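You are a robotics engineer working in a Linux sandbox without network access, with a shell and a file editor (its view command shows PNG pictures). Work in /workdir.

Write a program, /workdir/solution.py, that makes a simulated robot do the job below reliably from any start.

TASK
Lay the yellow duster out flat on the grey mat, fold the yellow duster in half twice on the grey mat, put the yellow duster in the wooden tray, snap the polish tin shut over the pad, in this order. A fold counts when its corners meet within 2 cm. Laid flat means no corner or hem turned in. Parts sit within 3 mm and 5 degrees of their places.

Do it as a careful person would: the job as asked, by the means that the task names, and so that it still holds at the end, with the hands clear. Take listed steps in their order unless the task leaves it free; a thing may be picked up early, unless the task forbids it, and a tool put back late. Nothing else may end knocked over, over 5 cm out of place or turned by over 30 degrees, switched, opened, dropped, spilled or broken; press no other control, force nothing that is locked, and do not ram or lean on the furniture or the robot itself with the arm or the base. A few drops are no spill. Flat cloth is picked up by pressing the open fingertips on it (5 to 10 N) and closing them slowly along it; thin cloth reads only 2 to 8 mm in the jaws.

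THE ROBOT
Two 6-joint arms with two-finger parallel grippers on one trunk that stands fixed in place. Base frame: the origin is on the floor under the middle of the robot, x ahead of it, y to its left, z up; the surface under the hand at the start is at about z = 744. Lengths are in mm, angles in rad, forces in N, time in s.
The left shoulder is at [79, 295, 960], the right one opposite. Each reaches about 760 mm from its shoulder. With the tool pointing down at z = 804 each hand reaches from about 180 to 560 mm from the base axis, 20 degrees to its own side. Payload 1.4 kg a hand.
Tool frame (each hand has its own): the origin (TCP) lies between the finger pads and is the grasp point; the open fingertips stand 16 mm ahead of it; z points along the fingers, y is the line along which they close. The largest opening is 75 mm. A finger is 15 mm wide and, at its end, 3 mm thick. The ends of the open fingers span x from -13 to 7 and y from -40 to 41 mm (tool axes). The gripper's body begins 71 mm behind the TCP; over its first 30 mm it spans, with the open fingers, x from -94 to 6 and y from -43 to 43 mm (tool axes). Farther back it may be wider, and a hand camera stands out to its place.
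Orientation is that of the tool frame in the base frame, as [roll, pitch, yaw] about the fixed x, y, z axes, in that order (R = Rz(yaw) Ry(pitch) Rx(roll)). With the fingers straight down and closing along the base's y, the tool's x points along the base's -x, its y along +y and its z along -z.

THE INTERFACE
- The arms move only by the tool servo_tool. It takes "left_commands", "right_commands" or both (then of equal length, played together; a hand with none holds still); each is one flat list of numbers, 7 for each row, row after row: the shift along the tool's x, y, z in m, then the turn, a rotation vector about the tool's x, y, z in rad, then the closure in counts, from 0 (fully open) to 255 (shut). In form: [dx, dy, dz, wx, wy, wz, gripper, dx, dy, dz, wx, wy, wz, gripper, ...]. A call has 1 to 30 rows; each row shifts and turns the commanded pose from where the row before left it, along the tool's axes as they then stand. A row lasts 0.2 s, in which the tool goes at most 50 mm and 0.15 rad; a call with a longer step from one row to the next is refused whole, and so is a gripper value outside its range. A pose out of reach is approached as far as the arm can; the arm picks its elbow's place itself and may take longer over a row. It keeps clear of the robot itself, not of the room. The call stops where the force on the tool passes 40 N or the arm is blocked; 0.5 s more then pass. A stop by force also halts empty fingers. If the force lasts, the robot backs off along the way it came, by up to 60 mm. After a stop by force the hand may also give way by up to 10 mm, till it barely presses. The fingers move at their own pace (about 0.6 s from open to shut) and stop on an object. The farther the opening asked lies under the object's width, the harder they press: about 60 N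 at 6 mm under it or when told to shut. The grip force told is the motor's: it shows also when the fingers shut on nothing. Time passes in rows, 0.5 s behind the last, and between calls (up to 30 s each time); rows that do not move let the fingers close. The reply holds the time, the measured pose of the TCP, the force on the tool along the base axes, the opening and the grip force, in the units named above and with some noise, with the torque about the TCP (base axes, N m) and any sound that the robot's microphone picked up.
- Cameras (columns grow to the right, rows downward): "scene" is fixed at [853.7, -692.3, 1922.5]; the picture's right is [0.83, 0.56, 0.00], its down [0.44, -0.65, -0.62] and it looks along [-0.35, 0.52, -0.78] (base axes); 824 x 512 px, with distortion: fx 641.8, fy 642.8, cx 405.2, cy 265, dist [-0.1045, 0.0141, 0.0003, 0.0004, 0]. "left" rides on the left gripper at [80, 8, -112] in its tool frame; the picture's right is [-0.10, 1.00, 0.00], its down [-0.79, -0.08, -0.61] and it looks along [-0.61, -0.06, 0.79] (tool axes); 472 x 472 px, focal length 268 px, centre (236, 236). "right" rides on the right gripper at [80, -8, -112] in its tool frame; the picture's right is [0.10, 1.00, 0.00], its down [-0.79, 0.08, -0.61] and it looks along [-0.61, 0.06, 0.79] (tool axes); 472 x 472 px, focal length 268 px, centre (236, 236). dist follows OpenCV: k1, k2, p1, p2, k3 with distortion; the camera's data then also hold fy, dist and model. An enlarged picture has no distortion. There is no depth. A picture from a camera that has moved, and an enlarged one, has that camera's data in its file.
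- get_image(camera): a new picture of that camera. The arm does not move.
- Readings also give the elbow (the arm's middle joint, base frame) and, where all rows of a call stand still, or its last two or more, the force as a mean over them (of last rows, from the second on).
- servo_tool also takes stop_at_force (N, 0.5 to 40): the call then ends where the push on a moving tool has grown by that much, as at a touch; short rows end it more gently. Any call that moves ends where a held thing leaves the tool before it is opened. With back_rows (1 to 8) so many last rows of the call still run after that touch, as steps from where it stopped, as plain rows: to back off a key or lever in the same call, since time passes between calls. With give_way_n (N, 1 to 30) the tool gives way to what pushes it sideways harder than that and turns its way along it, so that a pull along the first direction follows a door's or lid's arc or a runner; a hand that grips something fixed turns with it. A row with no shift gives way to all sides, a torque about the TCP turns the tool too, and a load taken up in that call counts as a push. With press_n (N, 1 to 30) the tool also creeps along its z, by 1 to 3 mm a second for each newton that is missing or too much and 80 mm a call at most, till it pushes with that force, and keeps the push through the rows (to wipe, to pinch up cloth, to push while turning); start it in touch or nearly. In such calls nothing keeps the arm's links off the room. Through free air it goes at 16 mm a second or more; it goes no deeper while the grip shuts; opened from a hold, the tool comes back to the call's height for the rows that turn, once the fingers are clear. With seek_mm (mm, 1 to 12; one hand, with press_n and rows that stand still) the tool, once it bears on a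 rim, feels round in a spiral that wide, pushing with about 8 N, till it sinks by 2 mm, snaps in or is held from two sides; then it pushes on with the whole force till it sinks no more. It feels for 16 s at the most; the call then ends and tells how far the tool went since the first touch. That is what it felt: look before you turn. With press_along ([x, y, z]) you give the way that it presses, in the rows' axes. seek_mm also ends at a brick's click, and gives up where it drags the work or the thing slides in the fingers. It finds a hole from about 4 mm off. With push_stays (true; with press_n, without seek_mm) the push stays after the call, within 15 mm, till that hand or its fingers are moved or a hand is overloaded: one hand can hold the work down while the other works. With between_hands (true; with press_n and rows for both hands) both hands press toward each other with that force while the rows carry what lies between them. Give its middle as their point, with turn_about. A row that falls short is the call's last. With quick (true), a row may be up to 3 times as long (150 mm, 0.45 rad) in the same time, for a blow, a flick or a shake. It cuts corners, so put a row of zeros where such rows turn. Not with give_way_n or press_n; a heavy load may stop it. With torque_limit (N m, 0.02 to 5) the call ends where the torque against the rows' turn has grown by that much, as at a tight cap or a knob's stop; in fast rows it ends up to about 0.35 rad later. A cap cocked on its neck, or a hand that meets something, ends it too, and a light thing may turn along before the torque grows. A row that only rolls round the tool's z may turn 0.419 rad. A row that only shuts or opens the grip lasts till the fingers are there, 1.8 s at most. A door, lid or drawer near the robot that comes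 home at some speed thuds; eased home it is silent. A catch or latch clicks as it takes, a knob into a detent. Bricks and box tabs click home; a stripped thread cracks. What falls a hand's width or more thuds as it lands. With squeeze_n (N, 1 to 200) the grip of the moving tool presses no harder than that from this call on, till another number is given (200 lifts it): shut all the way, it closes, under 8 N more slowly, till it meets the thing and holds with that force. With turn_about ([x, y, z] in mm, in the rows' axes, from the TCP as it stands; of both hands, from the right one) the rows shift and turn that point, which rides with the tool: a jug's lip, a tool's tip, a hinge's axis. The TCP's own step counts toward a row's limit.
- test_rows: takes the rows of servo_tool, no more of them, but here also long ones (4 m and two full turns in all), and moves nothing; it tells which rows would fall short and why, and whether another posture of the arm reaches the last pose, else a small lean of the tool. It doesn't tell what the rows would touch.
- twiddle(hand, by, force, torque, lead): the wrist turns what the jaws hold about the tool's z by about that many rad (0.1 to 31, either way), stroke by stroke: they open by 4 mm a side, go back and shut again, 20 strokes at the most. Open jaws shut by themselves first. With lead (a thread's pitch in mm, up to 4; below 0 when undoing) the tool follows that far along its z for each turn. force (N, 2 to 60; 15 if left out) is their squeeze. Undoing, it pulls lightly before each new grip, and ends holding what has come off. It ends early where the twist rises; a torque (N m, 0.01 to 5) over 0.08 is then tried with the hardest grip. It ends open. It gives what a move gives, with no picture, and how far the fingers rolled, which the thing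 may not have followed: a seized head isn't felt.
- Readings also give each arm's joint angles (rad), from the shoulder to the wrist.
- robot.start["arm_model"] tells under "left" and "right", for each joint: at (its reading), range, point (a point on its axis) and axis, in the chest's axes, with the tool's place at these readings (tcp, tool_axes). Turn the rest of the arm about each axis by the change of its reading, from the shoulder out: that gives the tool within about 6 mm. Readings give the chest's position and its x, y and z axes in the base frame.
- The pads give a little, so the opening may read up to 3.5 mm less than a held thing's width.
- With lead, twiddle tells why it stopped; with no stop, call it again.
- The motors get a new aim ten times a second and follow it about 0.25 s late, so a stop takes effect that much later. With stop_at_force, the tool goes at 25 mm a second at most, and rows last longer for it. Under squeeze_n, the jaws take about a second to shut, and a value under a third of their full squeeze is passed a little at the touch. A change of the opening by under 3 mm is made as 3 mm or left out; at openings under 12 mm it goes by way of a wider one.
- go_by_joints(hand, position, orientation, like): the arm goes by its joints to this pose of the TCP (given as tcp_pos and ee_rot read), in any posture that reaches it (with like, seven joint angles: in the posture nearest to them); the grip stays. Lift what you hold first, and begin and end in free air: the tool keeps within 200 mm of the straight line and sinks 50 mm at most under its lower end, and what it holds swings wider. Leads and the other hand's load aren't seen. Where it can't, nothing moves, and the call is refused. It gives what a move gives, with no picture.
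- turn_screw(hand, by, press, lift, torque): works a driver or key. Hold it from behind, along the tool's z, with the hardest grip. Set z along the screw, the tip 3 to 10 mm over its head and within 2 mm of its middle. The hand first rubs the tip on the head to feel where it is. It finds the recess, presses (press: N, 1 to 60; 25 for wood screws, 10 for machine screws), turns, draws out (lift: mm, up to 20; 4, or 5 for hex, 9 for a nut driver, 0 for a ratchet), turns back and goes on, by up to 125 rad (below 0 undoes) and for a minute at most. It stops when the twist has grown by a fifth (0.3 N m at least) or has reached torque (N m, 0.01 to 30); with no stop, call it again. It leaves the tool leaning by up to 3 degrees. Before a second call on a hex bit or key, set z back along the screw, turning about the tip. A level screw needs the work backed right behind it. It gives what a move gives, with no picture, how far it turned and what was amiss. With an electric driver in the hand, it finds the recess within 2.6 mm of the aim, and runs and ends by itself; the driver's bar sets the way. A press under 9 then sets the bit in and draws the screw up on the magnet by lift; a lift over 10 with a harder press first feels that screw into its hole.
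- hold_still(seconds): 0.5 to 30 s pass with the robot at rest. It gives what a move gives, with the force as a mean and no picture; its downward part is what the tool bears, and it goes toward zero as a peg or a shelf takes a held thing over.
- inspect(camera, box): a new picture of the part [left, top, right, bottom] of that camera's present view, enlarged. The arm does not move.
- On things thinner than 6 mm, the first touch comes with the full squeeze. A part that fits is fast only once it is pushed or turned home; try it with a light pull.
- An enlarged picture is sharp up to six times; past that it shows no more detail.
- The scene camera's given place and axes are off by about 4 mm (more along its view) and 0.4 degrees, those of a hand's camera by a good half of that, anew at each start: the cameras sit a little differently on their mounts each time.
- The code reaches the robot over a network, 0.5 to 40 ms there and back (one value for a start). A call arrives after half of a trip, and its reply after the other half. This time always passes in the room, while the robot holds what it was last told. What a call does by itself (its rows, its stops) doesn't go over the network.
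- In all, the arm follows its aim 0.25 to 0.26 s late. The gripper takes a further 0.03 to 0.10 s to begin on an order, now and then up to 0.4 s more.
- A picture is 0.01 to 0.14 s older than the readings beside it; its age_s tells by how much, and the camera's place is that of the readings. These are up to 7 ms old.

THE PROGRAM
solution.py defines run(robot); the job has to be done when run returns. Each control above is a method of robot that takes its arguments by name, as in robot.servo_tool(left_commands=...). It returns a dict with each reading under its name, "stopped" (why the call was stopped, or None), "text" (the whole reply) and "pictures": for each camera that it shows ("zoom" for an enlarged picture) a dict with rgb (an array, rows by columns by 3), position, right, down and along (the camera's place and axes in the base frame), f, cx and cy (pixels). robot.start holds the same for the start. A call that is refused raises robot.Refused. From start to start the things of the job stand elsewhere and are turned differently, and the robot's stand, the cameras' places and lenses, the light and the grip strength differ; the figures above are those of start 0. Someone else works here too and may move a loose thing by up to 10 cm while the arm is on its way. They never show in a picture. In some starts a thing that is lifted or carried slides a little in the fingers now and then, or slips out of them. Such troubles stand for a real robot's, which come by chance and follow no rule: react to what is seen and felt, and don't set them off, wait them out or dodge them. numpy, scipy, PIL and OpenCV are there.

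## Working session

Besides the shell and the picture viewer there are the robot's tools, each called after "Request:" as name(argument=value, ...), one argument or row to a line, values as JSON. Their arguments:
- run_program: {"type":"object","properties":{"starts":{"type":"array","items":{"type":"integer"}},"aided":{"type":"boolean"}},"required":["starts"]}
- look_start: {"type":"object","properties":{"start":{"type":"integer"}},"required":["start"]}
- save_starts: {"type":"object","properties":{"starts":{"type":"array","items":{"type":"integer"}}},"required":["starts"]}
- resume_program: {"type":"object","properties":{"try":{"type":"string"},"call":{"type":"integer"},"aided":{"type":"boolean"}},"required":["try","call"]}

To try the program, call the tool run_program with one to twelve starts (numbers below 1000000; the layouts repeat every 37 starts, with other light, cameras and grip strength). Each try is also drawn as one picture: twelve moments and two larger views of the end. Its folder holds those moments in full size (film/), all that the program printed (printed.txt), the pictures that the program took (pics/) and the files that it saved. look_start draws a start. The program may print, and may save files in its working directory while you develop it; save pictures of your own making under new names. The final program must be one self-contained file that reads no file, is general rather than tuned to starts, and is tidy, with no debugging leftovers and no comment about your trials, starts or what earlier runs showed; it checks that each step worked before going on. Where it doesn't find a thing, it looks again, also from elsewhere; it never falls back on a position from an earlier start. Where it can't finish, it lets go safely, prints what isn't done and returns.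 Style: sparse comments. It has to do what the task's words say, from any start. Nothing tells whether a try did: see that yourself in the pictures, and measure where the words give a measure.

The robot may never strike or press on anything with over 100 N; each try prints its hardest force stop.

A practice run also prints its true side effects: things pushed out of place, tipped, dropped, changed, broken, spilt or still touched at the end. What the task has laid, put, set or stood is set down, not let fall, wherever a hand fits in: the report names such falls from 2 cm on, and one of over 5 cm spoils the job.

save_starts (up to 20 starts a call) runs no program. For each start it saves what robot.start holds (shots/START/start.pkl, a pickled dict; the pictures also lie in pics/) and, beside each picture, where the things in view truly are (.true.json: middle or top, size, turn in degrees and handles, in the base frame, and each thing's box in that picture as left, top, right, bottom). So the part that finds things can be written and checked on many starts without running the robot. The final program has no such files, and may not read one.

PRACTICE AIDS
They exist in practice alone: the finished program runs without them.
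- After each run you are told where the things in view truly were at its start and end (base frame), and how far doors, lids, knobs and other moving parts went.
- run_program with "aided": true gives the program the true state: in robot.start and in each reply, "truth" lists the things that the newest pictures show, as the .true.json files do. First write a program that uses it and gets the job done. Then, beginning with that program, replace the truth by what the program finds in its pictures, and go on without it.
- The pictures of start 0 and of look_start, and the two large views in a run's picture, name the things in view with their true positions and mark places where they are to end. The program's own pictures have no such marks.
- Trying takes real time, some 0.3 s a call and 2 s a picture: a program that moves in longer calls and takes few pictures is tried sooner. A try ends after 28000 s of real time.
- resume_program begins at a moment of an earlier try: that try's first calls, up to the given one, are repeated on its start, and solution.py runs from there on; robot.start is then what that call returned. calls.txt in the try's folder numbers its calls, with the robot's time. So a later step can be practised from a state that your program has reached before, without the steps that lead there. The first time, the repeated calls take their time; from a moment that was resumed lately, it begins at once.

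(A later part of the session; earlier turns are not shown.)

```bash
cd /workdir; cat src/50_hands.py
```

```text
# ---------------------------------------------------------------- pinching and carrying cloth

class Pinch:
    """Where the inner fingertip bears, the way to the outer one and the gap between them.

    The inner fingertip stays in its place as they close, unless the pinch is even.
    """

    def __init__(self, inner, out, gap, even=False, play=0.45, facing=None, thickness=0):
        self.out, self.gap, self.play, self.facing, self.thickness = out, gap, play, facing, thickness
        self.centre = inner + out * gap / 2
        self.slide = 0 if even else gap / 2


def tip_pinch(tip, other=None):
    """A corner is pinched along the hem that leads to the other point; any other tip across the rim."""
    if other is None or tip.quality < 0.55:
        return Pinch(tip.point + 38 * tip.inward, -tip.inward, 44)
    sign = 1 if across(tip.inward) @ (other - tip.point) > 0 else -1
    along, side = (toward(heading(tip.inward) + way * sign * tip.angle / 2) for way in (1, -1))
    return Pinch(tip.point + 8 * side + 32 * along, -along, 40)


def hem_pinch(corner, along, back, facing):
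    """A pinch across the hem that runs along from a corner, with both fingertips on the cloth."""
    return Pinch(corner + HEM_INSET * along + HEM_BITE * back, -back, 42, play=0.15, facing=facing)


def even_pinch(centre, out, facing=None, gap=40):
    return Pinch(centre - out * gap / 2, out, gap, even=True, facing=facing)


HEM_INSET, HEM_BITE = 10.0, 51.0


class Hands:
    """The two hands at work on cloth."""

    def __init__(self, bench):
        self.bench, self.rig = bench, bench.rig
        self.outer, self.bite = {}, {}
        self.force = 12

    def pose_for(self, hand, pinch, near=None):
        """A pose with both fingertips on the mat, or None."""
        rig, tip = self.rig, at(pinch.centre, MAT_Z)
        square = heading(pinch.out) + np.pi / 2
        near = next(azimuth for azimuth in (near, pinch.facing, bearing(hand, tip) / 2) if azimuth is not None)

        def cost(flip, swing, tilt):
            return 1.5 * abs(swing) + abs(tilt - 0.05) + 0.5 * abs(wrap(square + flip + swing - near))

        options = itertools.product((0, np.pi), np.linspace(-pinch.play, pinch.play, 7), np.arange(-0.5, 0.66, 0.05))
        for flip, swing, tilt in sorted(options, key=lambda option: cost(*option)):
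            R = tool(square + flip + swing, tilt)
            if rig.reaches(hand, tip, R) and rig.reaches(hand, tip + 60 * UP, R, 0.02) and self.bench.clears(tip, R):
                return tip + at(toward(square + flip + swing), 0) * np.clip(40 * tilt - 3, -8, 4), R
        return None

    def poses_for(self, pinches):
        """A pose for each hand's pinch, or None if the hands cannot take them together."""
        poses = {hand: self.pose_for(hand, pinch) for hand, pinch in pinches.items()}
        return poses if all(poses.values()) and (len(poses) < 2 or clearance(poses) > 55) else None

    def hover(self, poses, height):
        self.rig.go({hand: [(tip + max(height, 130) * UP, R, OPEN), (tip + height * UP, R, OPEN)]
                     for hand, (tip, R) in poses.items()}, rest=1)

    def holds(self, hand):
        return self.rig.grip[hand] > 250 and self.rig.gap(hand) > 1.0

    def uneven(self, hand, about=np.zeros(3)):
        """From -1 to 1, which fingertip bears the load."""
        rig = self.rig
        R, force = rig.pose(hand)[1], rig.force(hand)
        torque = 1000 * rig.torque(hand) - np.cross(R @ about, force)
        return torque @ R[:, 0] / max(force[2], 6) / (rig.gap(hand) / 2 + 3)

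    def level(self, hand, force=8):
        """Rocks the hand until both fingertips bear alike."""
        last = 0
        for _ in range(5):
            R, uneven = self.rig.pose(hand)[1], self.uneven(hand)
            note('   uneven', float(uneven), 'slope', float(57.3 * R[2, 1]), 'outer', float(-self.outer[hand] * uneven), float(-57.3 * self.outer[hand] * R[2, 1]))
            if abs(uneven) < 0.5:
                return
            crossed = last * uneven < 0
            rock = np.sign(uneven) * (0.011 if crossed else 0.022)
            self.bench.press(hand, (None, R @ turn([rock, 0, 0]), None), rows=2, force=force)
            if crossed:
                return
            last = uneven

    def sloped(self, hand, R, thickness, gap):
        """R, rocked so that the outer fingertip is on the mat while the inner one is on the cloth."""
        return R @ turn([self.outer[hand] * np.clip(thickness / (gap + 3), -0.2, 0.2), 0, 0])

    def gather(self, hand, thickness):
        """Closes in steps, rocking and moving the hand so that the inner fingertip pins the layers and stays put."""
        rig = self.rig
        (start, R), wide, out, lead = rig.pose(hand), rig.gap(hand), self.outward(hand), 3.0
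        R = self.sloped(hand, R, -thickness, wide)
        for gap in (*np.linspace(wide, 13, 4)[1:], 0):
            lag = (wide - max(gap, 4)) / 2 + (rig.tip(hand) - start) @ out
            turned = self.sloped(hand, R, thickness, (gap + rig.gap(hand)) / 2)
            self.bench.press(hand, [(rig.tip(hand) - lead * out, turned, None),
                                    (rig.tip(hand) - (lead + lag) * out, None, closure(gap))], rows=2, force=self.force)
            lag = (wide - rig.gap(hand)) / 2 + (rig.tip(hand) - start) @ out
            uneven = self.uneven(hand, TIP)
            note('   gather', rig.gap(hand), 'lead', float(lead), 'lag', float(lag), 'slope', float(-57.3 * self.outer[hand] * rig.pose(hand)[1][2, 1]), 'outer', float(-self.outer[hand] * uneven))
            R = R @ turn([0.012 * np.clip(uneven - 0.2 * self.outer[hand], -1, 1), 0, 0])
            lead = np.clip(lead + 0.5 * lag, 0, 6)

    def alight(self, hand, pinch, pose):
        """Sets the open fingertips down."""
        tip, R = pose
        self.outer[hand], self.bite[hand] = np.sign(R[:2, 1] @ pinch.out), pinch.gap
        for height in (30, 6):
            self.rig.move({hand: (tip + height * UP, self.sloped(hand, R, pinch.thickness, pinch.gap), closure(pinch.gap))}, step=30)
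        self.bench.touch(hand, self.force if pinch.thickness else 8)

    def nip(self, hand, pinch, pose):
        """Presses the open fingertips on the cloth and closes them along it."""
        rig = self.rig
        tip, R = pose
        self.alight(hand, pinch, pose)
        err = rig.tip(hand) - tip #dev
        self.level(hand, self.force if pinch.thickness else 8)
        if pinch.thickness:
            self.gather(hand, pinch.thickness)
        else:
            self.bench.press(hand, (rig.tip(hand) - self.outward(hand) * pinch.slide, None, SHUT), rows=7)
        for _ in range(2):
            if rig.grip[hand] < SHUT:
                self.bench.press(hand, (None, None, SHUT), rows=3)
        if rig.grip[hand] < SHUT or rig.gap(hand) > 4:
            rig.move({hand: (None, None, SHUT)})
        note('NIP', hand, '=>', rig.gap(hand), 'at', tip[:2], 'err', err, 'att', attitude(hand, tip, R) * 57.3)
        return self.holds(hand)

    def grasp(self, hand, aim):
        """From the hover, pinches where aim(attempt) sees fit, until the cloth is caught."""
        rig = self.rig
        hover = rig.pose(hand)
        for attempt in range(3):
            pinch = aim(attempt)
            pose = self.pose_for(hand, pinch, attitude(hand, *hover)[2])
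            if pose is None:
                break
            if self.nip(hand, pinch, pose):
                return
            rig.move({hand: [(rig.tip(hand) + 20 * UP, None, None), (*hover, OPEN)]}, rest=1)
        raise Setback('the fingers do not catch the duster')

    def lift(self, hands, height):
        self.rig.go({hand: (at(self.rig.tip(hand), MAT_Z + height), None, None) for hand in hands})
        self.confirm(hands)

    def confirm(self, hands):
        if not all(map(self.holds, hands)):
            raise Setback('the duster slipped out of the fingers')

    def span(self):
        return norm(self.rig.tip(LEFT) - self.rig.tip(RIGHT))

    def stretch(self, most, step=26):
        """Draws the hands apart until the cloth is taut; tells their distance."""
        rig = self.rig
        for _ in range(16):
            self.confirm(HANDS)
            apart = unit(rig.tip(RIGHT) - rig.tip(LEFT))
            pull = (rig.force(LEFT) - rig.force(RIGHT)) @ apart / 2
            if pull > 3 or self.span() > most:
                break
            size = step if pull < 1.5 else step / 2
            rig.move({hand: (rig.tip(hand) + share * size * apart, None, None)
                      for hand, share in zip(HANDS, (-0.35, 0.65))})
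        note('stretch', self.span(), float(pull))
        return self.span() - min(3 * max(pull, 0), 14)

    def carry(self, stance, stops, **options):
        """Takes the hands through (x, y, height) in the work frame; stance holds each one's (offset, R)."""
        work = self.bench.work
        self.rig.go({hand: [(at(work.world(vec(x, y) + offset), MAT_Z + height), R, None) for x, y, height in stops]
                     for hand, (offset, R) in stance.items()}, **options)
        self.confirm(stance)

    def outward(self, hand):
        return at(unit(self.rig.pose(hand)[1][:2, 1]), 0) * self.outer[hand]

    def withdraw(self, hands):
        rig = self.rig
        rig.move({hand: (rig.tip(hand) - 80 * rig.pose(hand)[1][:, 2], None, None) for hand in hands})

    def let_go(self, hands, gap=36, shift=0):
        """Opens just above the table; with a shift, the outer fingertip gives way to the cloth."""
        rig = self.rig
        rig.move({hand: (rig.tip(hand) + shift * self.outward(hand), None, closure(gap)) for hand in hands}, rows=3)
        self.withdraw(hands)

    def smooth_out(self):
        """Opens while pressing, so that the outer fingertips draw the pinched ridge flat."""
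        rig = self.rig
        for hand in HANDS:
            self.bench.touch(hand, 6)
        rig.move({hand: (rig.tip(hand) + (self.bite[hand] / 2 + 12) * self.outward(hand), None, closure(self.bite[hand] + 4))
                  for hand in HANDS}, rows=7, press_n=6)
        self.withdraw(HANDS)

    def smooth(self, hand, point, out, slack):
        """Sets the fingertips on both sides of a pleat by the rim and spreads them."""
        rig = self.rig
        pinch = Pinch(point - 48 * out, out, 40, play=0.3)
        pose = self.pose_for(hand, pinch)
        if pose:
            self.hover({hand: pose}, 60)
            self.alight(hand, pinch, pose)
            self.level(hand)
            self.bench.press(hand, (rig.tip(hand) + slack / 2 * self.outward(hand), None, closure(40 + slack)), rows=6)
            rig.move({hand: (rig.tip(hand) + 90 * UP, None, None)})

    def prodding(self, hand, point, azimuths):
        """The steepest way for the shut fingers to touch the point, or None."""
        tip = at(point, MAT_Z)
        ways = [self.rig.leaned(hand, tip, tool(azimuth)) for azimuth in azimuths]
        return next((R for R in ways if self.rig.reaches(hand, tip, R) and self.bench.clears(tip, R)), None)

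    def pat(self, hand, point, out, R):
        """Combs a curled corner outward and presses it down."""
        rig = self.rig
        start = point - 52 * out
        rig.go({hand: [(at(start, MAT_Z + height), R, closure(2)) for height in (50, 14)]}, step=30)
        level = self.bench.touch(hand, 5)
        rig.settle({hand: (at(start, level + 7), R, None)})
        rig.move({hand: (at(point - 22 * out, level + 6), R, None)}, step=12)
        note('   comb', rig.tip(hand) - at(point, level), rig.force(hand))
        rig.move({hand: (at(point + 3 * out, level + 5), R, None)}, step=12)
        note('   comb', rig.tip(hand) - at(point, level), rig.force(hand))
        rig.move({hand: [(rig.tip(hand) + 20 * UP, R, None), (at(point - 10 * out, level + 20), R, None), (at(point - 10 * out, level + 8), R, None)]})
        self.bench.touch(hand, 8)
        self.bench.press(hand, (rig.tip(hand) + at(8 * out, 0), None, None), rows=2)
        rig.move({hand: [(rig.tip(hand) + height * UP, None, None) for height in (15, 90)]})

    def give_back(self):
        """Lowers whatever cloth is still held onto the mat, and lets go."""
        rig = self.rig
        holding = [hand for hand in HANDS if self.holds(hand)]
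        for hand in set(HANDS) - set(holding):
            rig.move({hand: (None, None, closure(max(rig.gap(hand), 30)))})
            self.bench.park([hand])
        if holding:
            middle = np.mean([rig.tip(hand) for hand in holding], axis=0)
            place = at(self.bench.mat.world(np.clip(self.bench.mat.local(middle), -60, 60)), middle[2])
            place[0] = np.clip(place[0], 380, 520)
            if middle[2] < MAT_Z + 25:
                place = middle
            over = {hand: rig.tip(hand) + place - middle for hand in holding}
            rig.move({hand: [(tip, None, None), (at(tip, MAT_Z + 12), None, None)] for hand, tip in over.items()})
            self.let_go(holding)
```

```bash
cd /workdir; sed -n 1,300p src/60_duster.py
```

```text
# ---------------------------------------------------------------- the duster

NEAR_EDGE, RIGHT_EDGE, FAR_EDGE, LEFT_EDGE = range(4)
TRAY_SIDE, TRAY_INSIDE, TRAY_RIM = 240.0, 226.0, 770.0
PACK_Z = MAT_Z + 8
SIDEWAYS = {LEFT: 1, RIGHT: -1}
FACING = {LEFT: -np.pi / 2, RIGHT: None}


class Duster:
    """Spreading, folding and stowing the duster. Places are in the work frame, which is square with the mat."""

    def __init__(self, bench):
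        self.bench, self.rig, self.hands = bench, bench.rig, Hands(bench)
        self.mat_x, self.mat_y = bench.work.local(bench.mat.origin)
        self.near = self.mat_x - MAT_HALF[0]
        self.front = np.clip(290, self.near + 12, self.near + 110)
        self.middle = np.clip(0, self.mat_y - 58, self.mat_y + 58)
        self.chance, self.folded, self.size = np.random.default_rng(0), False, None

    def look(self, *cameras, besides=()):
        bench = self.bench
        views = [bench.scene_view() if camera == SCENE else bench.sighted(camera) for camera in cameras]
        outline = Outline(bench.mat, [*besides, *views])
        show(self.bench, outline)
        return outline

    def survey(self, x=150):
        spots = {hand: self.bench.work.world((self.front + x, self.middle + 110 * side)) for hand, side in SIDEWAYS.items()}
        self.rig.go({hand: self.bench.overlook(hand, spot) for hand, spot in spots.items()}, rest=1)
        outline = self.look(SCENE, *HANDS)
        if outline.sure.mean() < 0.97 and outline.area > 0.9 * SIDE ** 2:
            hidden = outline.rim[~outline.sure]
            spots = {hand: max(hidden, key=lambda point: side * point[1]) for hand, side in SIDEWAYS.items()}
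            hand = min(HANDS, key=lambda hand: norm(spots[hand] - ARM_BASE[hand][:2]))
            self.bench.park(set(HANDS) - {hand})
            self.rig.go({hand: self.bench.overlook(hand, (spots[hand] + outline.centre) / 2 - [70, 0])}, rest=1)
            outline = self.look(SCENE, hand, besides=outline.views)
        return outline

    def approach(self, poses, outline, height=70):
        """Hovers over the poses and makes sure that the duster still lies as it did."""
        if not poses:
            raise Setback('the duster is out of reach')
        self.hands.hover(poses, height)
        close = self.look(SCENE, *poses)
        if close.strayed(outline) > 12:
            raise Setback('the duster has been moved')
        return close

    def corners_seen(self, camera, *guesses):
        """These corners as the camera sees them now."""
        points = [tip.point for tip in self.look(camera).tips() if tip.angle < 2.1]
        return [min(points + [guess], key=lambda point: 18 if point is guess else norm(point - guess)) for guess in guesses]

    def stance(self, span, y):
        """The hands side by side, each turned as the line between them is, as far as its wrist allows."""
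        rig, work = self.rig, self.bench.work
        turned = wrap(work.yaw + np.pi / 2 - heading(rig.tip(LEFT) - rig.tip(RIGHT)))
        stance = {}
        for hand, side in SIDEWAYS.items():
            ahead = bearing(hand, work.world((380, y + side * span / 2)))
            azimuth = np.clip(attitude(hand, *rig.pose(hand))[2] + turned, max(ahead, 0) - 1.6, min(ahead, 0) + 1.6)
            stance[hand] = vec(0, side * span / 2), tool(azimuth)
        return stance

    def square_stance(self, span):
        """The hands side by side, closing across the line between them."""
        rig, yaw = self.rig, self.bench.work.yaw
        return {hand: (vec(0, side * span / 2), tool(yaw + np.pi / 2 * np.sign(wrap(attitude(hand, *rig.pose(hand))[2] - yaw))))
                for hand, side in SIDEWAYS.items()}

    # spreading

    def spread(self, rounds):
        """Hangs the duster from its nearest tips and trails it over the mat until a whole hem shows, then lays it out."""
        lays, spans = 0, [0]
        for count in range(rounds):
            try:
                outline = self.survey()
                if self.bench.mat.local(outline.centre)[1] > MAT_HALF[1] + 25:
                    self.retrieve(outline)
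                    continue
                if self.folded:
                    self.folded = False
                    self.unfold(outline)
                    continue
                if lays:
                    outline = self.tidy(outline)
                    if self.lies_flat(outline):
                        return outline
                note('SURVEY', *flatness(self, outline))
                tips = [tip for tip in outline.tips() if self.bench.on_mat(tip.point + 15 * tip.inward, (4, 6))]
                hem = self.near_hem(outline, tips) if lays < 2 else None
                lays = lays + 1 if hem else 0
                if hem:
                    self.lay_out(hem, outline)
                    continue
                pair = self.choose_pair(outline, tips, 0.03 * min(max(count - 4, 0), 8), 1.75 if spans[-1] or not count else 0)
                spans.append(norm(pair[LEFT][0].point - pair[RIGHT][0].point) if pair else 0)
                if len(spans) > 3 and np.ptp(spans[-3:]) < 40 and max(spans[-3:]) < SIDE - 20:
                    spans[-1] = 0
                if spans[-1]:
                    self.take_tips(pair, outline)
                    self.trail()
                else:
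                    self.fetch(outline, tips, high=count > 0)
            except Setback as setback:
                note('SETBACK', setback)
                self.hands.give_back()
        raise Setback('the duster does not lie flat')

    def lies_flat(self, outline):
        shape = Rectangle(outline, self.bench.work)
        return shape.dent < 13 and shape.misfit(SIDE, SIDE) < 12 and self.bench.on_mat(shape.corners, -4)

    def tidy(self, outline):
        """Pats down the far corners of a duster that is nearly flat, and smooths its near hem."""
        for attempt in range(4):
            shape = Rectangle(outline, self.bench.work)
            if outline.area < 0.9 * SIDE ** 2 or shape.dent > 36:
                break
            note('SURVEY', *flatness(self, outline))
            middle, along = shape.middle(FAR_EDGE)
            side, depth = Frame(middle, heading(along)).local(outline.rim).T
            slack = np.where((depth > 270) & (abs(side) < 160) & outline.sure, SIDE - depth, 0)
            curled = {hand: index for hand, index in zip(HANDS, (3, 2))
                      if not attempt or attempt < 2 and outline.distance(shape.corners[index]) > 9}
            if slack.max() < 9 and not curled:
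                break
            for hand, index in curled.items():
                self.pat_corner(hand, shape.corners[index], shape.inward(index))
            if slack.max() >= 9:
                point = outline.rim[slack.argmax()]
                hand = LEFT if point[1] > -60 else RIGHT
                note('SMOOTH', hand, float(slack.max()), point)
                self.bench.park(set(HANDS) - {hand})
                self.hands.smooth(hand, point, across(along), min(slack.max() + 8, 34))
            outline = self.survey()
        return outline

    def pat_corner(self, hand, corner, inward):
        out, ahead = -unit(inward.sum(0)), bearing(hand, corner)
        R = self.hands.prodding(hand, corner, (ahead, ahead + SIDEWAYS[hand] * np.pi / 2))
        note('PAT', hand, corner, R is not None and np.degrees(attitude(hand, corner, R)))
        if R is not None:
            self.rig.go({hand: [(at(corner - 45 * out, MAT_Z + height), R, closure(2)) for height in (150, 70)]}, rest=1)
            self.hands.pat(hand, self.look(hand).corner(corner, inward), out, R)
            peek(self.rig, hand, 'patted', at(corner, 750), half=60)
            self.bench.park([hand])

    def near_hem(self, outline, tips):
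        """Each hand's corner, if a whole hem lies straight on the near side."""
        work = self.bench.work
        for left, right in itertools.permutations([tip for tip in tips if tip.angle < 2.2], 2):
            line = right.point - left.point
            hem = Frame(left.point, heading(line))
            along, back = hem.local(outline.rim).T
            front = (along > 20) & (along < norm(line) - 20) & (back < 60)
            if abs(norm(line) - SIDE + 10) < 26 and hem.y @ work.x > 0.8 and front.any() and abs(back[front]).max() < 24:
                sides = along[(back > 30) & (back < 70)]
                if len(sides) and abs(sides.min()) < 24 and abs(sides.max() - norm(line)) < 24:
                    return {hand: outline.corner(tip.point, np.array([side * hem.x, hem.y]))
                            for tip, (hand, side) in zip((left, right), SIDEWAYS.items())}
        return None

    def take_hem(self, corners, outline, near=True):
        """Pinches the top layer's near or far hem at each hand's corner."""
        hands, along = self.hands, unit(corners[RIGHT] - corners[LEFT])
        edges = {hand: np.array([side * along, across(along if near else -along)]) for hand, side in SIDEWAYS.items()}

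        def pinch(hand, outline):
            return hem_pinch(outline.corner(corners[hand], edges[hand]), *edges[hand], FACING[hand])

        self.approach(hands.poses_for({hand: pinch(hand, outline) for hand in HANDS}), outline)
        for hand in HANDS:
            hands.grasp(hand, lambda _: pinch(hand, self.look(hand)))
        hands.lift(HANDS, 60)

    def lay_out(self, corners, outline):
        """Flings the duster out by its near corners and draws it onto the mat."""
        hands, front, y = self.hands, self.front, self.middle
        note('LAY out')
        self.take_hem(corners, outline)
        stance = self.square_stance(SIDE - 2 * HEM_INSET + 13)
        hands.carry(stance, [(500, y, 365)], rest=3)
        snap(self, 'taut')
        fling = ((590, 370), (675, 370), (715, 355), (680, 285), (600, 195), (front + 190, 130))
        hands.carry(stance, [(x, y, height) for x, height in fling], quick=True)
        hands.carry(stance, [(front + HEM_BITE + x, y, height) for x, height in ((26, 50), (-4, 22), (8, 6))], step=40)
        hands.smooth_out()

    def choose_pair(self, outline, tips, whim, least):
        """The two tips that most likely are neighbouring corners and that the hands can take together."""
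        ahead = outline.rim @ self.bench.work.x

        def worth(tip):
            x = tip.point @ self.bench.work.x
            return tip.quality + min(ahead.max() - x, 220) / 400 + 0.3 * (x < ahead.min() + 25) * (tip.angle < 2.3)

        def merit(left, right):
            return (worth(left) + worth(right) + 0.7 * (left.link(right) + right.link(left))
                    + np.interp(norm(left.point - right.point), (170, 340, 420), (0, 0.3, -0.2)) + self.chance.normal(0, whim))

        def uncrossed(left, right):
            forward, aside = left.point - right.point
            return np.hypot(forward, aside) > 170 and aside > (60 if forward < 0 else -0.15 * forward)

        pairs = [(merit(*pair), *pair) for pair in itertools.permutations(tips, 2) if uncrossed(*pair)]
        for score, left, right in sorted(pairs, key=lambda pair: -pair[0])[:20]:
            for others in ((right.point, left.point), (None, None)):
                choice = dict(zip(HANDS, zip((left, right), others)))
                if score > least and self.hands.poses_for({hand: tip_pinch(*aim) for hand, aim in choice.items()}):
                    note('LAY pair', round(score, 2), left.point, right.point, 'q', float(left.quality), float(right.quality), 'links', float(left.link(right)), float(right.link(left)), others[0] is not None)
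                    return choice
        return None

    def take_tips(self, choice, outline):
        """Pinches each hand's (tip, other point) where a close look shows it."""
        close = self.approach(self.hands.poses_for({hand: tip_pinch(*aim) for hand, aim in choice.items()}), outline)
        for hand, (tip, other) in choice.items():
            def aim(attempt):
                tips = (self.look(SCENE, hand) if attempt else close).tips()
                seen = min(tips + [tip], key=lambda found: norm(found.point - tip.point) + 25 * (found is tip))
                seen.quality = tip.quality
                pinch = tip_pinch(seen, other if attempt < 2 else None)
                return pinch if self.hands.pose_for(hand, pinch) else tip_pinch(tip, other)

            self.hands.grasp(hand, aim)
        self.hands.lift(choice, 70)

    def trail(self):
        """Hangs the duster from both hands and draws it away over the mat, so that its free corners lie nearest."""
        hands = self.hands
        span = hands.span()
        y = min(self.middle, self.mat_y + 215 - span / 2)
        hands.carry(self.stance(span - 5, y), [(480, y, 380)])
        span = hands.stretch(430)
        snap(self, 'taut')
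        y, hem = min(self.middle, self.mat_y + 205 - span / 2), max(self.front + 20, 335)
        stance, stops = self.stance(span, y), np.array([(-75, 385), (-60, 335), (100, 215), (275, 135), (285, 14)])
        hands.carry(stance, [(hem + x, y, height) for x, height in stops])
        ahead, aside = self.bench.work.local(self.look(SCENE, *HANDS).rim).T
        length, over = hem + 285 - ahead.min(), aside[ahead < ahead.min() + 120].max() - self.mat_y - MAT_HALF[1]
        note('TRAILED', float(length), float(over))
        if length < 210 or over > 0:
            stops = np.maximum(np.vstack([(240, 330), stops]) * np.clip(length + 70, 180, 350) / 350, [-60, 14])
            hands.carry(stance, [(hem + x, y - np.clip(over + 30, 0, 100), height) for x, height in stops])
        hands.let_go(HANDS)

    def fetch(self, outline, tips, high):
        """Draws the duster across the mat by one tip, to where both hands can get at it."""
        rig, hands, work = self.rig, self.hands, self.bench.work
        goal = work.world((max(self.front, 330) + 130, self.middle - 20))
        way = unit(goal - outline.centre) if norm(goal - outline.centre) > 40 else -work.y
        aims = [(hand, tip) for tip in tips or outline.tips() for hand in HANDS if hands.pose_for(hand, tip_pinch(tip))]
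        if not aims:
            raise Setback('the duster is out of reach')
        if high:
            hand, tip = max(aims, key=lambda aim: aim[1].quality + 0.2 * (aim[0] == RIGHT) - aim[1].point[0] / 500
                            + self.chance.normal(0, 0.1))
        else:
            hand, tip = max(aims, key=lambda aim: aim[1].point @ way + 60 * ((aim[0] == RIGHT) == (way[1] < 0)))
        note('FETCH', hand, high, tip.point)
        self.bench.park(set(HANDS) - {hand})
        self.take_tips({hand: (tip, None)}, outline)
        if high:
            return self.hang(hand)
        end = self.bench.mat.local(rig.tip(hand)[:2] + goal - outline.centre + 80 * way)
        end = self.bench.mat.world(np.clip(end, -190, 190))
        end[0] = np.clip(end[0], 340, 580)
        rig.go({hand: [(at(end, MAT_Z + height), None, None) for height in (70, 12)]})
        hands.let_go([hand])

    def hang(self, hand):
        """Hangs the duster from one hand and trails it across the mat."""
        x, side = max(self.front + 50, 350), -SIDEWAYS[hand]
        stops = [(x + 60, 0, 400), (x, 150, 400), (x + 50, -40, 200), (x + 130, -190, 70), (x + 140, -200, 12)]
        self.hands.carry({hand: (vec(0, 0), tool(0))}, [(x, self.mat_y + side * y, height) for x, y, height in stops])
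        self.hands.let_go([hand])

    def unfold(self, outline):
        """Opens a fold that went wrong, by its top layer."""
        shape = Rectangle(outline, self.bench.work)
        note('UNFOLD', shape.lengths, float(shape.dent))
        if shape.width > SIDE - 30 and shape.dent < 40:
            self.take_hem({LEFT: shape.corners[3], RIGHT: shape.corners[2]}, outline, near=False)
            return self.trail()
        corner = min(outline.rim, key=lambda point: norm(point - shape.corners[2]))
        self.take_top(RIGHT, even_pinch(corner + 50 * unit(outline.centre - corner), shape.inward(2)[1]), outline)
        self.hang(RIGHT)

    def take_top(self, hand, pinch, outline):
        self.bench.park(set(HANDS) - {hand})
        self.approach(self.hands.poses_for({hand: pinch}), outline, 90)
        self.hands.grasp(hand, lambda _: pinch)
        self.hands.lift([hand], 70)

    def retrieve(self, outline):
        """Lifts the duster out of the tray by its top layer and trails it onto the mat."""
```

```bash
cd /workdir; sed -n 300,580p src/60_duster.py
```

```text
        """Lifts the duster out of the tray by its top layer and trails it onto the mat."""
        work, tray = self.bench.work, self.find_tray()
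        points = outline.points[::7]
        room = np.minimum([outline.distance(point) for point in points], abs(abs(tray.local(points)).max(1) - TRAY_INSIDE / 2))
        spot = min(points[room > min(room.max(), 50) - 5], key=lambda point: point @ (work.y - work.x / 2))
        note('RETRIEVE', spot, float(room.max()))
        self.take_top(LEFT, even_pinch(spot, work.y), outline)
        (x, y), near = work.local(spot), max(self.front, 330) + 110
        stops = [(x, y - 20, 200), (near, y - 70, 420), (near, self.mat_y + 130, 420), (near, self.mat_y + 90, 200),
                 (near, self.mat_y - 40, 70), (near, self.mat_y - 50, 14)]
        self.hands.carry({LEFT: (vec(0, 0), tool(work.yaw))}, stops)
        self.hands.let_go([LEFT])
        self.folded = False

    # folding

    def fold_once(self, outline):
        """Lifts the duster by the middles of its sides and trails both halves away from the crease."""
        hands, work = self.hands, self.bench.work
        flat = Rectangle(outline, work)
        note('FLAT', *flatness(self, outline))
        self.flat = true('yellow duster') #dev
        corner_shots(self, flat.corners, 'flat') #dev
        sides = {LEFT: flat.corners[[0, 3]], RIGHT: flat.corners[[1, 2]]}

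        def pinch(hand, near, far):
            out = unit(near - far)
            return even_pinch((near + far) / 2 + SIDEWAYS[hand] * 12 * across(out), out, FACING[hand])

        self.approach(hands.poses_for({hand: pinch(hand, *sides[hand]) for hand in HANDS}), outline, 140)
        for hand in HANDS:
            hands.grasp(hand, lambda _: pinch(hand, *self.corners_seen(hand, *sides[hand])))
        hands.lift(HANDS, 200)
        stance = self.square_stance(SIDE - 2 * 12 + 5)
        crease, y = max(self.near + 16, 300), np.clip(-205, self.mat_y - 62, self.mat_y + 62)
        hands.carry(stance, [(crease + 280, y, 200)], rest=3)
        snap(self, 'half')
        stops = [(265, 160), (205, 130), (60, 40), (30, 16), (16, 7)]
        hands.carry(stance, [(crease + x, y, height) for x, height in stops], step=36)
        hands.let_go(HANDS, 30, 14)
        self.folded = True
        outline = self.survey(crease + 85 - self.front)
        strip = Rectangle(outline, work)
        corner_shots(self, strip.corners[2:], 'strip') #dev
        note('STRIP', 'lengths', strip.lengths, 'dent', float(strip.dent), 'flat was', flat.lengths, measure())
        if strip.dent > 14 or abs(strip.lengths - [flat.width, flat.depth / 2] * 2).max() > 14:
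            raise Setback('the first fold is not neat')
        return outline

    def fold_twice(self, outline):
        """Takes the strip's left corners, draws it toward them and lays them on its right corners."""
        rig, hands, work = self.rig, self.hands, self.bench.work
        strip = Rectangle(outline, work)
        frame = Frame((0, 0), strip.yaw)

        bite = 29
        layers(self.flat)

        def pinch(hand, corner):
            if hand == LEFT:
                return Pinch(corner + frame.world((18, -23)), toward(strip.yaw + 2.21), 41, play=0.2, facing=strip.yaw - 2.5, thickness=3)
            return Pinch(corner + frame.world((-17, -bite)), toward(strip.yaw + 1.72), bite + 10, play=0.05, facing=strip.yaw + 0.15, thickness=3)

        def take(hand, index):
            hands.grasp(hand, lambda _: pinch(hand, self.look(SCENE, hand).corner(strip.corners[index], strip.inward(index))))

        def held(*attitudes):
            return {hand: from_attitude(vec(*work.world((x, y)), work.yaw + azimuth)) for hand, (x, y, azimuth) in zip(HANDS, attitudes)}

        def carry(tips, attitudes, stops):
            hands.carry({hand: (work.local(tips[hand]), attitudes[hand]) for hand in tips}, stops, step=36, rest=2)

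        raised, low = held((-0.5, -0.56, -2.3), (0.9, -0.15, 0.3)), held((-0.45, -0.4, -2.75), (0.9, -0.1, 0.15))
        rig.go({RIGHT: (at(work.world(work.local(strip.centre) + [0, -150]), MAT_Z + 260), tool(work.yaw), None)})
        self.approach(hands.poses_for({LEFT: pinch(LEFT, strip.corners[0])}), outline, 75)
        take(LEFT, 0)
        rig.go({LEFT: (rig.tip(LEFT) + 10 * UP, raised[LEFT], None)})
        self.approach(hands.poses_for({RIGHT: pinch(RIGHT, strip.corners[3])}), outline, 75)
        for attempt in range(3):
            take(RIGHT, 3)
            peek(rig, RIGHT, 'nip')
            tips = {hand: rig.tip(hand)[:2] for hand in HANDS}
            if self.peels_both(frame):
                break
        else:
            raise Setback('the fingers do not catch both layers')
        note('CLEAR', clearance({hand: rig.pose(hand) for hand in HANDS}))
        drag = min(self.mat_y + 240, 30) - work.local(strip.centre)[1]
        tips[LEFT] = tips[LEFT] + 10 * frame.y
        carry(tips, raised, [(0, -70, 90), (0, drag / 2 - 85, 220), (0, drag - 133, 220), (0, drag - 150, 165)])
        note('CLEAR', clearance({hand: rig.pose(hand) for hand in HANDS}))
        ends, frame = self.look(SCENE).right_end(strip.yaw, strip.depth)
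        note('ENDS guessed', (strip.corners[[1, 2]] + drag * work.y).ravel(), 'seen', np.ravel(ends), 57.3 * (frame.yaw - strip.yaw), measure())
        tips = {hand: end + frame.world(inset) for hand, end, inset in zip(HANDS, ends, ((14, 24), (-23, bite - 1)))}
        carry(tips, low, [(0, 125, 115), (0, 75, 60)])
        shift = self.look(RIGHT).corner(ends[1], np.array([-frame.x, frame.y])) - ends[1]
        note('ENDS shift', shift, measure())
        tips = {hand: tip + shift for hand, tip in tips.items()}
        carry(tips, low, [(0, 45, 26), (0, 0, 15)])
        rig.settle({hand: (at(tips[hand], MAT_Z + 14), None, None) for hand in HANDS})
        peek(rig, RIGHT, 'laid', half=130)
        rig.move({LEFT: [(rig.tip(LEFT) - at(10 * frame.y, -2), None, closure(22)), (rig.tip(LEFT) - at(30 * frame.y, -8), None, None)]}, rows=3)
        hands.withdraw([LEFT])
        hem = np.mean(ends, 0) + shift
        self.pin(ends[1] + shift + frame.world((-45, strip.width / 2)), frame)
        rig.move({RIGHT: [(rig.tip(RIGHT) + 3 * UP, None, closure(16)), (rig.tip(RIGHT) - at(40 * frame.y, -5), None, None)]}, rows=3)
        self.iron(ends[1] + shift, frame)
        self.bench.park([LEFT])
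        self.size = vec(strip.width / 2, strip.depth)
        self.trim(RIGHT, ends[1] + shift, frame, 13)
        self.bench.park([RIGHT])
        rig.go({LEFT: self.bench.overlook(LEFT, hem + 90 * work.y, 360)}, rest=1)
        outline = self.look(LEFT)
        pack = Rectangle(outline, work)
        note('PACK', 'lengths', pack.lengths, 'dent', float(pack.dent), 'strip was', strip.lengths, measure())
        closeup(self, outline)
        if pack.dent > 16 or abs(pack.lengths - [*self.size] * 2).max() > 18:
            raise Setback('the second fold is not neat')
        return outline

    def peels_both(self, frame):
        """Peels the held end back; if a layer stays on the mat, the right hand puts its corner down again."""
        rig, hands = self.rig, self.hands
        tips = {hand: rig.tip(hand)[:2] for hand in HANDS}

        def lead(*stops):
            rig.go({hand: [(at(tip + y * frame.y, MAT_Z + height), None, None) for y, height in stops]
                    for hand, tip in tips.items()}, step=30, rest=1)

        lead((-22, 28), (-65, 50))
        view = rig.look(RIGHT)
        bared = Grid(Frame(rig.tip(RIGHT)[:2] + frame.world((5, 55)), frame.yaw), 18, 2).level(MAT_Z + 2)
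        left = np.nanmean(view.sample(view.yellow(), bared))
        marked(view, bared, f'peel {left:.2f}')
        if left < 0.15 and hands.holds(RIGHT):
            return True
        lead((-20, 32), (5, 18), (3, 8))
        hands.let_go([RIGHT], 30, 14)
        return False

    def pin(self, crease, frame):
        """Presses the left hand's fingertips on the folded duster just inside its crease."""
        rig, R = self.rig, from_attitude(at(-0.15 * frame.x, frame.yaw))
        rig.go({LEFT: [(at(rig.tip(LEFT), MAT_Z + 100), None, closure(2)), (at(crease, MAT_Z + 90), R, None)]}, rest=1)
        along, beyond = Frame(crease, frame.yaw).local(self.look(LEFT).rim).T
        edge = beyond[(abs(along) < 25) & (abs(beyond) < 25)]
        note('PIN', float(np.median(edge)) if len(edge) else None, clearance({hand: rig.pose(hand) for hand in HANDS}))
        spot = crease + frame.y * ((np.median(edge) if len(edge) else 0) - 15)
        rig.go({LEFT: [(at(spot, MAT_Z + height), R, None) for height in (50, 18)]}, step=30)
        self.bench.touch(LEFT)
        self.bench.press(LEFT, force=22, push_stays=True)

    def iron(self, corner, frame):
        """Strokes the corners of the pinned duster flat."""
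        rig, bench = self.rig, self.bench
        R, start = from_attitude(vec(*frame.world((0.4, -0.2)), frame.yaw + 0.1)), at(corner + frame.world((-13, 55)), MAT_Z)
        rig.go({RIGHT: [(rig.tip(RIGHT) + 40 * UP, None, None), (start + 55 * UP, R, closure(4)), (start + 16 * UP, R, None)]}, step=30)
        note('CLEAR', clearance({hand: rig.pose(hand) for hand in HANDS}))
        bench.touch(RIGHT, 4)
        pin = rig.tip(LEFT) #dev
        bench.press(RIGHT, (rig.tip(RIGHT) - at(80 * frame.y, 0), None, None), rows=10, force=4)
        note('IRON', rig.tip(RIGHT) - start, rig.force(RIGHT), rig.force(LEFT), rig.tip(LEFT) - pin)
        rig.go({RIGHT: (rig.tip(RIGHT) + 60 * UP, None, None)})
        rig.go({LEFT: [(rig.tip(LEFT) + height * UP, None, None) for height in (14, 90)]}, step=14)

    def glimpse(self, hand, corner, frame):
        """Where the lower layers' corner and the top one's lie, from the outline's corner; nan where it is covered."""
        rig, inward = self.rig, np.array([-frame.x, frame.y])
        pose = self.bench.peering(hand, frame, at(corner + (20, 15) @ inward, PACK_Z))
        rig.go({hand: [(at(rig.tip(hand), max(rig.tip(hand)[2], pose[0][2])), None, None), pose]}, rest=1)
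        view = self.bench.sighted(hand)
        outline = Outline(self.bench.mat, [view], z=PACK_Z - 2)
        corner = outline.corner(outline.corner(corner, inward, 40), inward)
        around = [at(corner + spot @ inward, PACK_Z) for spot in itertools.product((-20, 70), repeat=2)]
        close = rig.look(hand, rig.window(view, around))
        DBG.clear() #dev
        y = top_edge(close, corner + 6 * inward[0], *inward, PACK_Z)
        x = top_edge(close, corner + (y + 5) * inward[1], *inward[::-1], PACK_Z)
        keeps(self, hand, [view, close], Frame(corner, frame.yaw), (x, y))
        return corner, vec(x, y), far_edge(close, corner + 4 * inward[1], inward[0], PACK_Z - 3) if y > 9 else 0

    def trim(self, hand, corner, frame, slack):
        """Tugs the top layer until its corner lies on the others."""
        inward = np.array([-frame.x, frame.y])
        for tugs in range(4):
            corner, top, bared = self.glimpse(hand, corner, frame)
            offset = top - (bared, min(top[1], 4))
            L = layers() #dev
            note('TRIM', hand, tugs, *([] if L is None else (L[1:] - L[0]).round().astype(int).tolist()), 'top', top, 'bared', float(bared), 'corner', corner, measure())
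            if norm(offset) < slack or tugs == 3:
                break
            self.tug(hand, corner, inward, top, -offset @ inward)
        if norm(offset) > 15:
            raise Setback('the corners do not meet')

    def tug(self, hand, corner, inward, top, shift):
        """Pinches the top layer, whose corner lies so far inward of the outline's, and shifts it."""
        rig, hands = self.rig, self.hands

        def pinch(corner):
            options = [Pinch(corner + (top + (inset, 41)) @ inward, -inward[1], 28, play=0.3) for inset in (35, 45, 55, 65)]
            return next((option for option in options if hands.pose_for(hand, option)), options[0])

        poses = hands.poses_for({hand: pinch(corner)})
        if not poses:
            raise Setback('the duster is out of reach')
        hands.hover(poses, 70)
        hands.grasp(hand, lambda _: pinch(self.look(hand).corner(corner, inward)))
        start = rig.tip(hand)
        rig.go({hand: [(start + at(share * shift, height), None, None) for share, height in ((0, 18), (1, 18), (1, 4))]}, step=12)
        note('TUG', shift, rig.tip(hand) - start, rig.gap(hand))
        hands.let_go([hand], 30, 14)

    # stowing

    def find_tray(self):
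        bench, rig = self.bench, self.rig
        for spot in ((0, 400), (-60, 330), (40, 470)):
            rig.go({LEFT: bench.overlook(LEFT, bench.mat.world(spot), 440)}, rest=1)
            tray = self.tray_in([bench.sighted(LEFT), bench.scene_view()])
            if tray:
                return tray
        raise Setback('the wooden tray is not in sight')

    def tray_in(self, views):
        """The tray's frame, or None. The walls that face the last camera widen its outline."""
        try:
            outline = Outline(Frame(self.bench.mat.world((0, 300)), self.bench.mat.yaw), views, View.wooden, TRAY_RIM - 3, 3)
        except Setback:
            return None
        shape = Rectangle(outline, self.bench.work)
        tray, excess = Frame(shape.centre, shape.yaw), vec(shape.depth, shape.width) - TRAY_SIDE
        note('TRAY', shape.centre, shape.lengths, float(shape.dent), tray.world(-np.sign(tray.local(views[-1].position)) * excess / 2), (true('wooden tray') or {}).get('centre'))
        if shape.lengths.min() < TRAY_SIDE - 15 or excess.max() > 40 or shape.dent > 25:
            return None
        return Frame(tray.world(-np.sign(tray.local(views[-1].position)) * np.maximum(excess, 0) / 2 * (len(views) < 2)), tray.yaw)

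    def stow(self, outline):
        """Takes the folded duster by its crease and trails it over the tray's rim."""
        rig, hands, bench = self.rig, self.hands, self.bench
        pack = Rectangle(outline, bench.work)
        tray = self.find_tray()
        middle, along = pack.middle(LEFT_EDGE)
        bite = 22
        pinch = Pinch(middle + bite * across(along), -across(along), bite + 11, thickness=5)
        self.approach(hands.poses_for({LEFT: pinch}), outline)
        hands.grasp(LEFT, lambda _: pinch)
        hands.lift([LEFT], 50)
        seen = self.tray_in([bench.scene_view()])
        if seen and norm(seen.origin - tray.origin) > 14:
            tray = seen
        lag = -tray.local(middle)[0]
        stops = [(0.2, -165, 55), (0.19, -120, 75), (0.12, -70, 72), (0.05, -10, 48), (0.02, 35, 28), (0, 106 - bite, 13)]
        rig.go({LEFT: [(at(tray.world((share * lag - 7, y)), MAT_Z + height), tool(tray.yaw), None)
                       for share, y, height in stops]}, step=30)
        hands.confirm([LEFT])
        hands.let_go([LEFT], 30, 8)
        pack = self.stowed(tray)
        self.trim(LEFT, pack.corners[2], Frame((0, 0), pack.yaw), 8)
        self.stowed(tray)

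    def stowed(self, tray):
        """The folded duster's shape, which has to lie within the tray."""
        self.rig.go({LEFT: self.bench.overlook(LEFT, tray.origin, 380)}, rest=1)
        outline = self.look(LEFT)
        tray = self.tray_in(outline.views) or tray
        pack = Rectangle(outline, tray)
        note('STOWED', 'lengths', pack.lengths, 'dent', float(pack.dent), 'reach', tray.local(outline.rim).min(0), tray.local(outline.rim).max(0), 'yaw', 57.3 * (pack.yaw - tray.yaw), 'size', self.size, measure())
        closeup(self, outline)
        if abs(tray.local(outline.rim)).max() > TRAY_SIDE / 2 + 3:
            raise Setback('the duster does not lie within the tray')
        if pack.dent > 20 or abs(pack.lengths - [*self.size] * 2).max() > 30:
            raise Setback('the duster has come out of its folds')
        return pack
```

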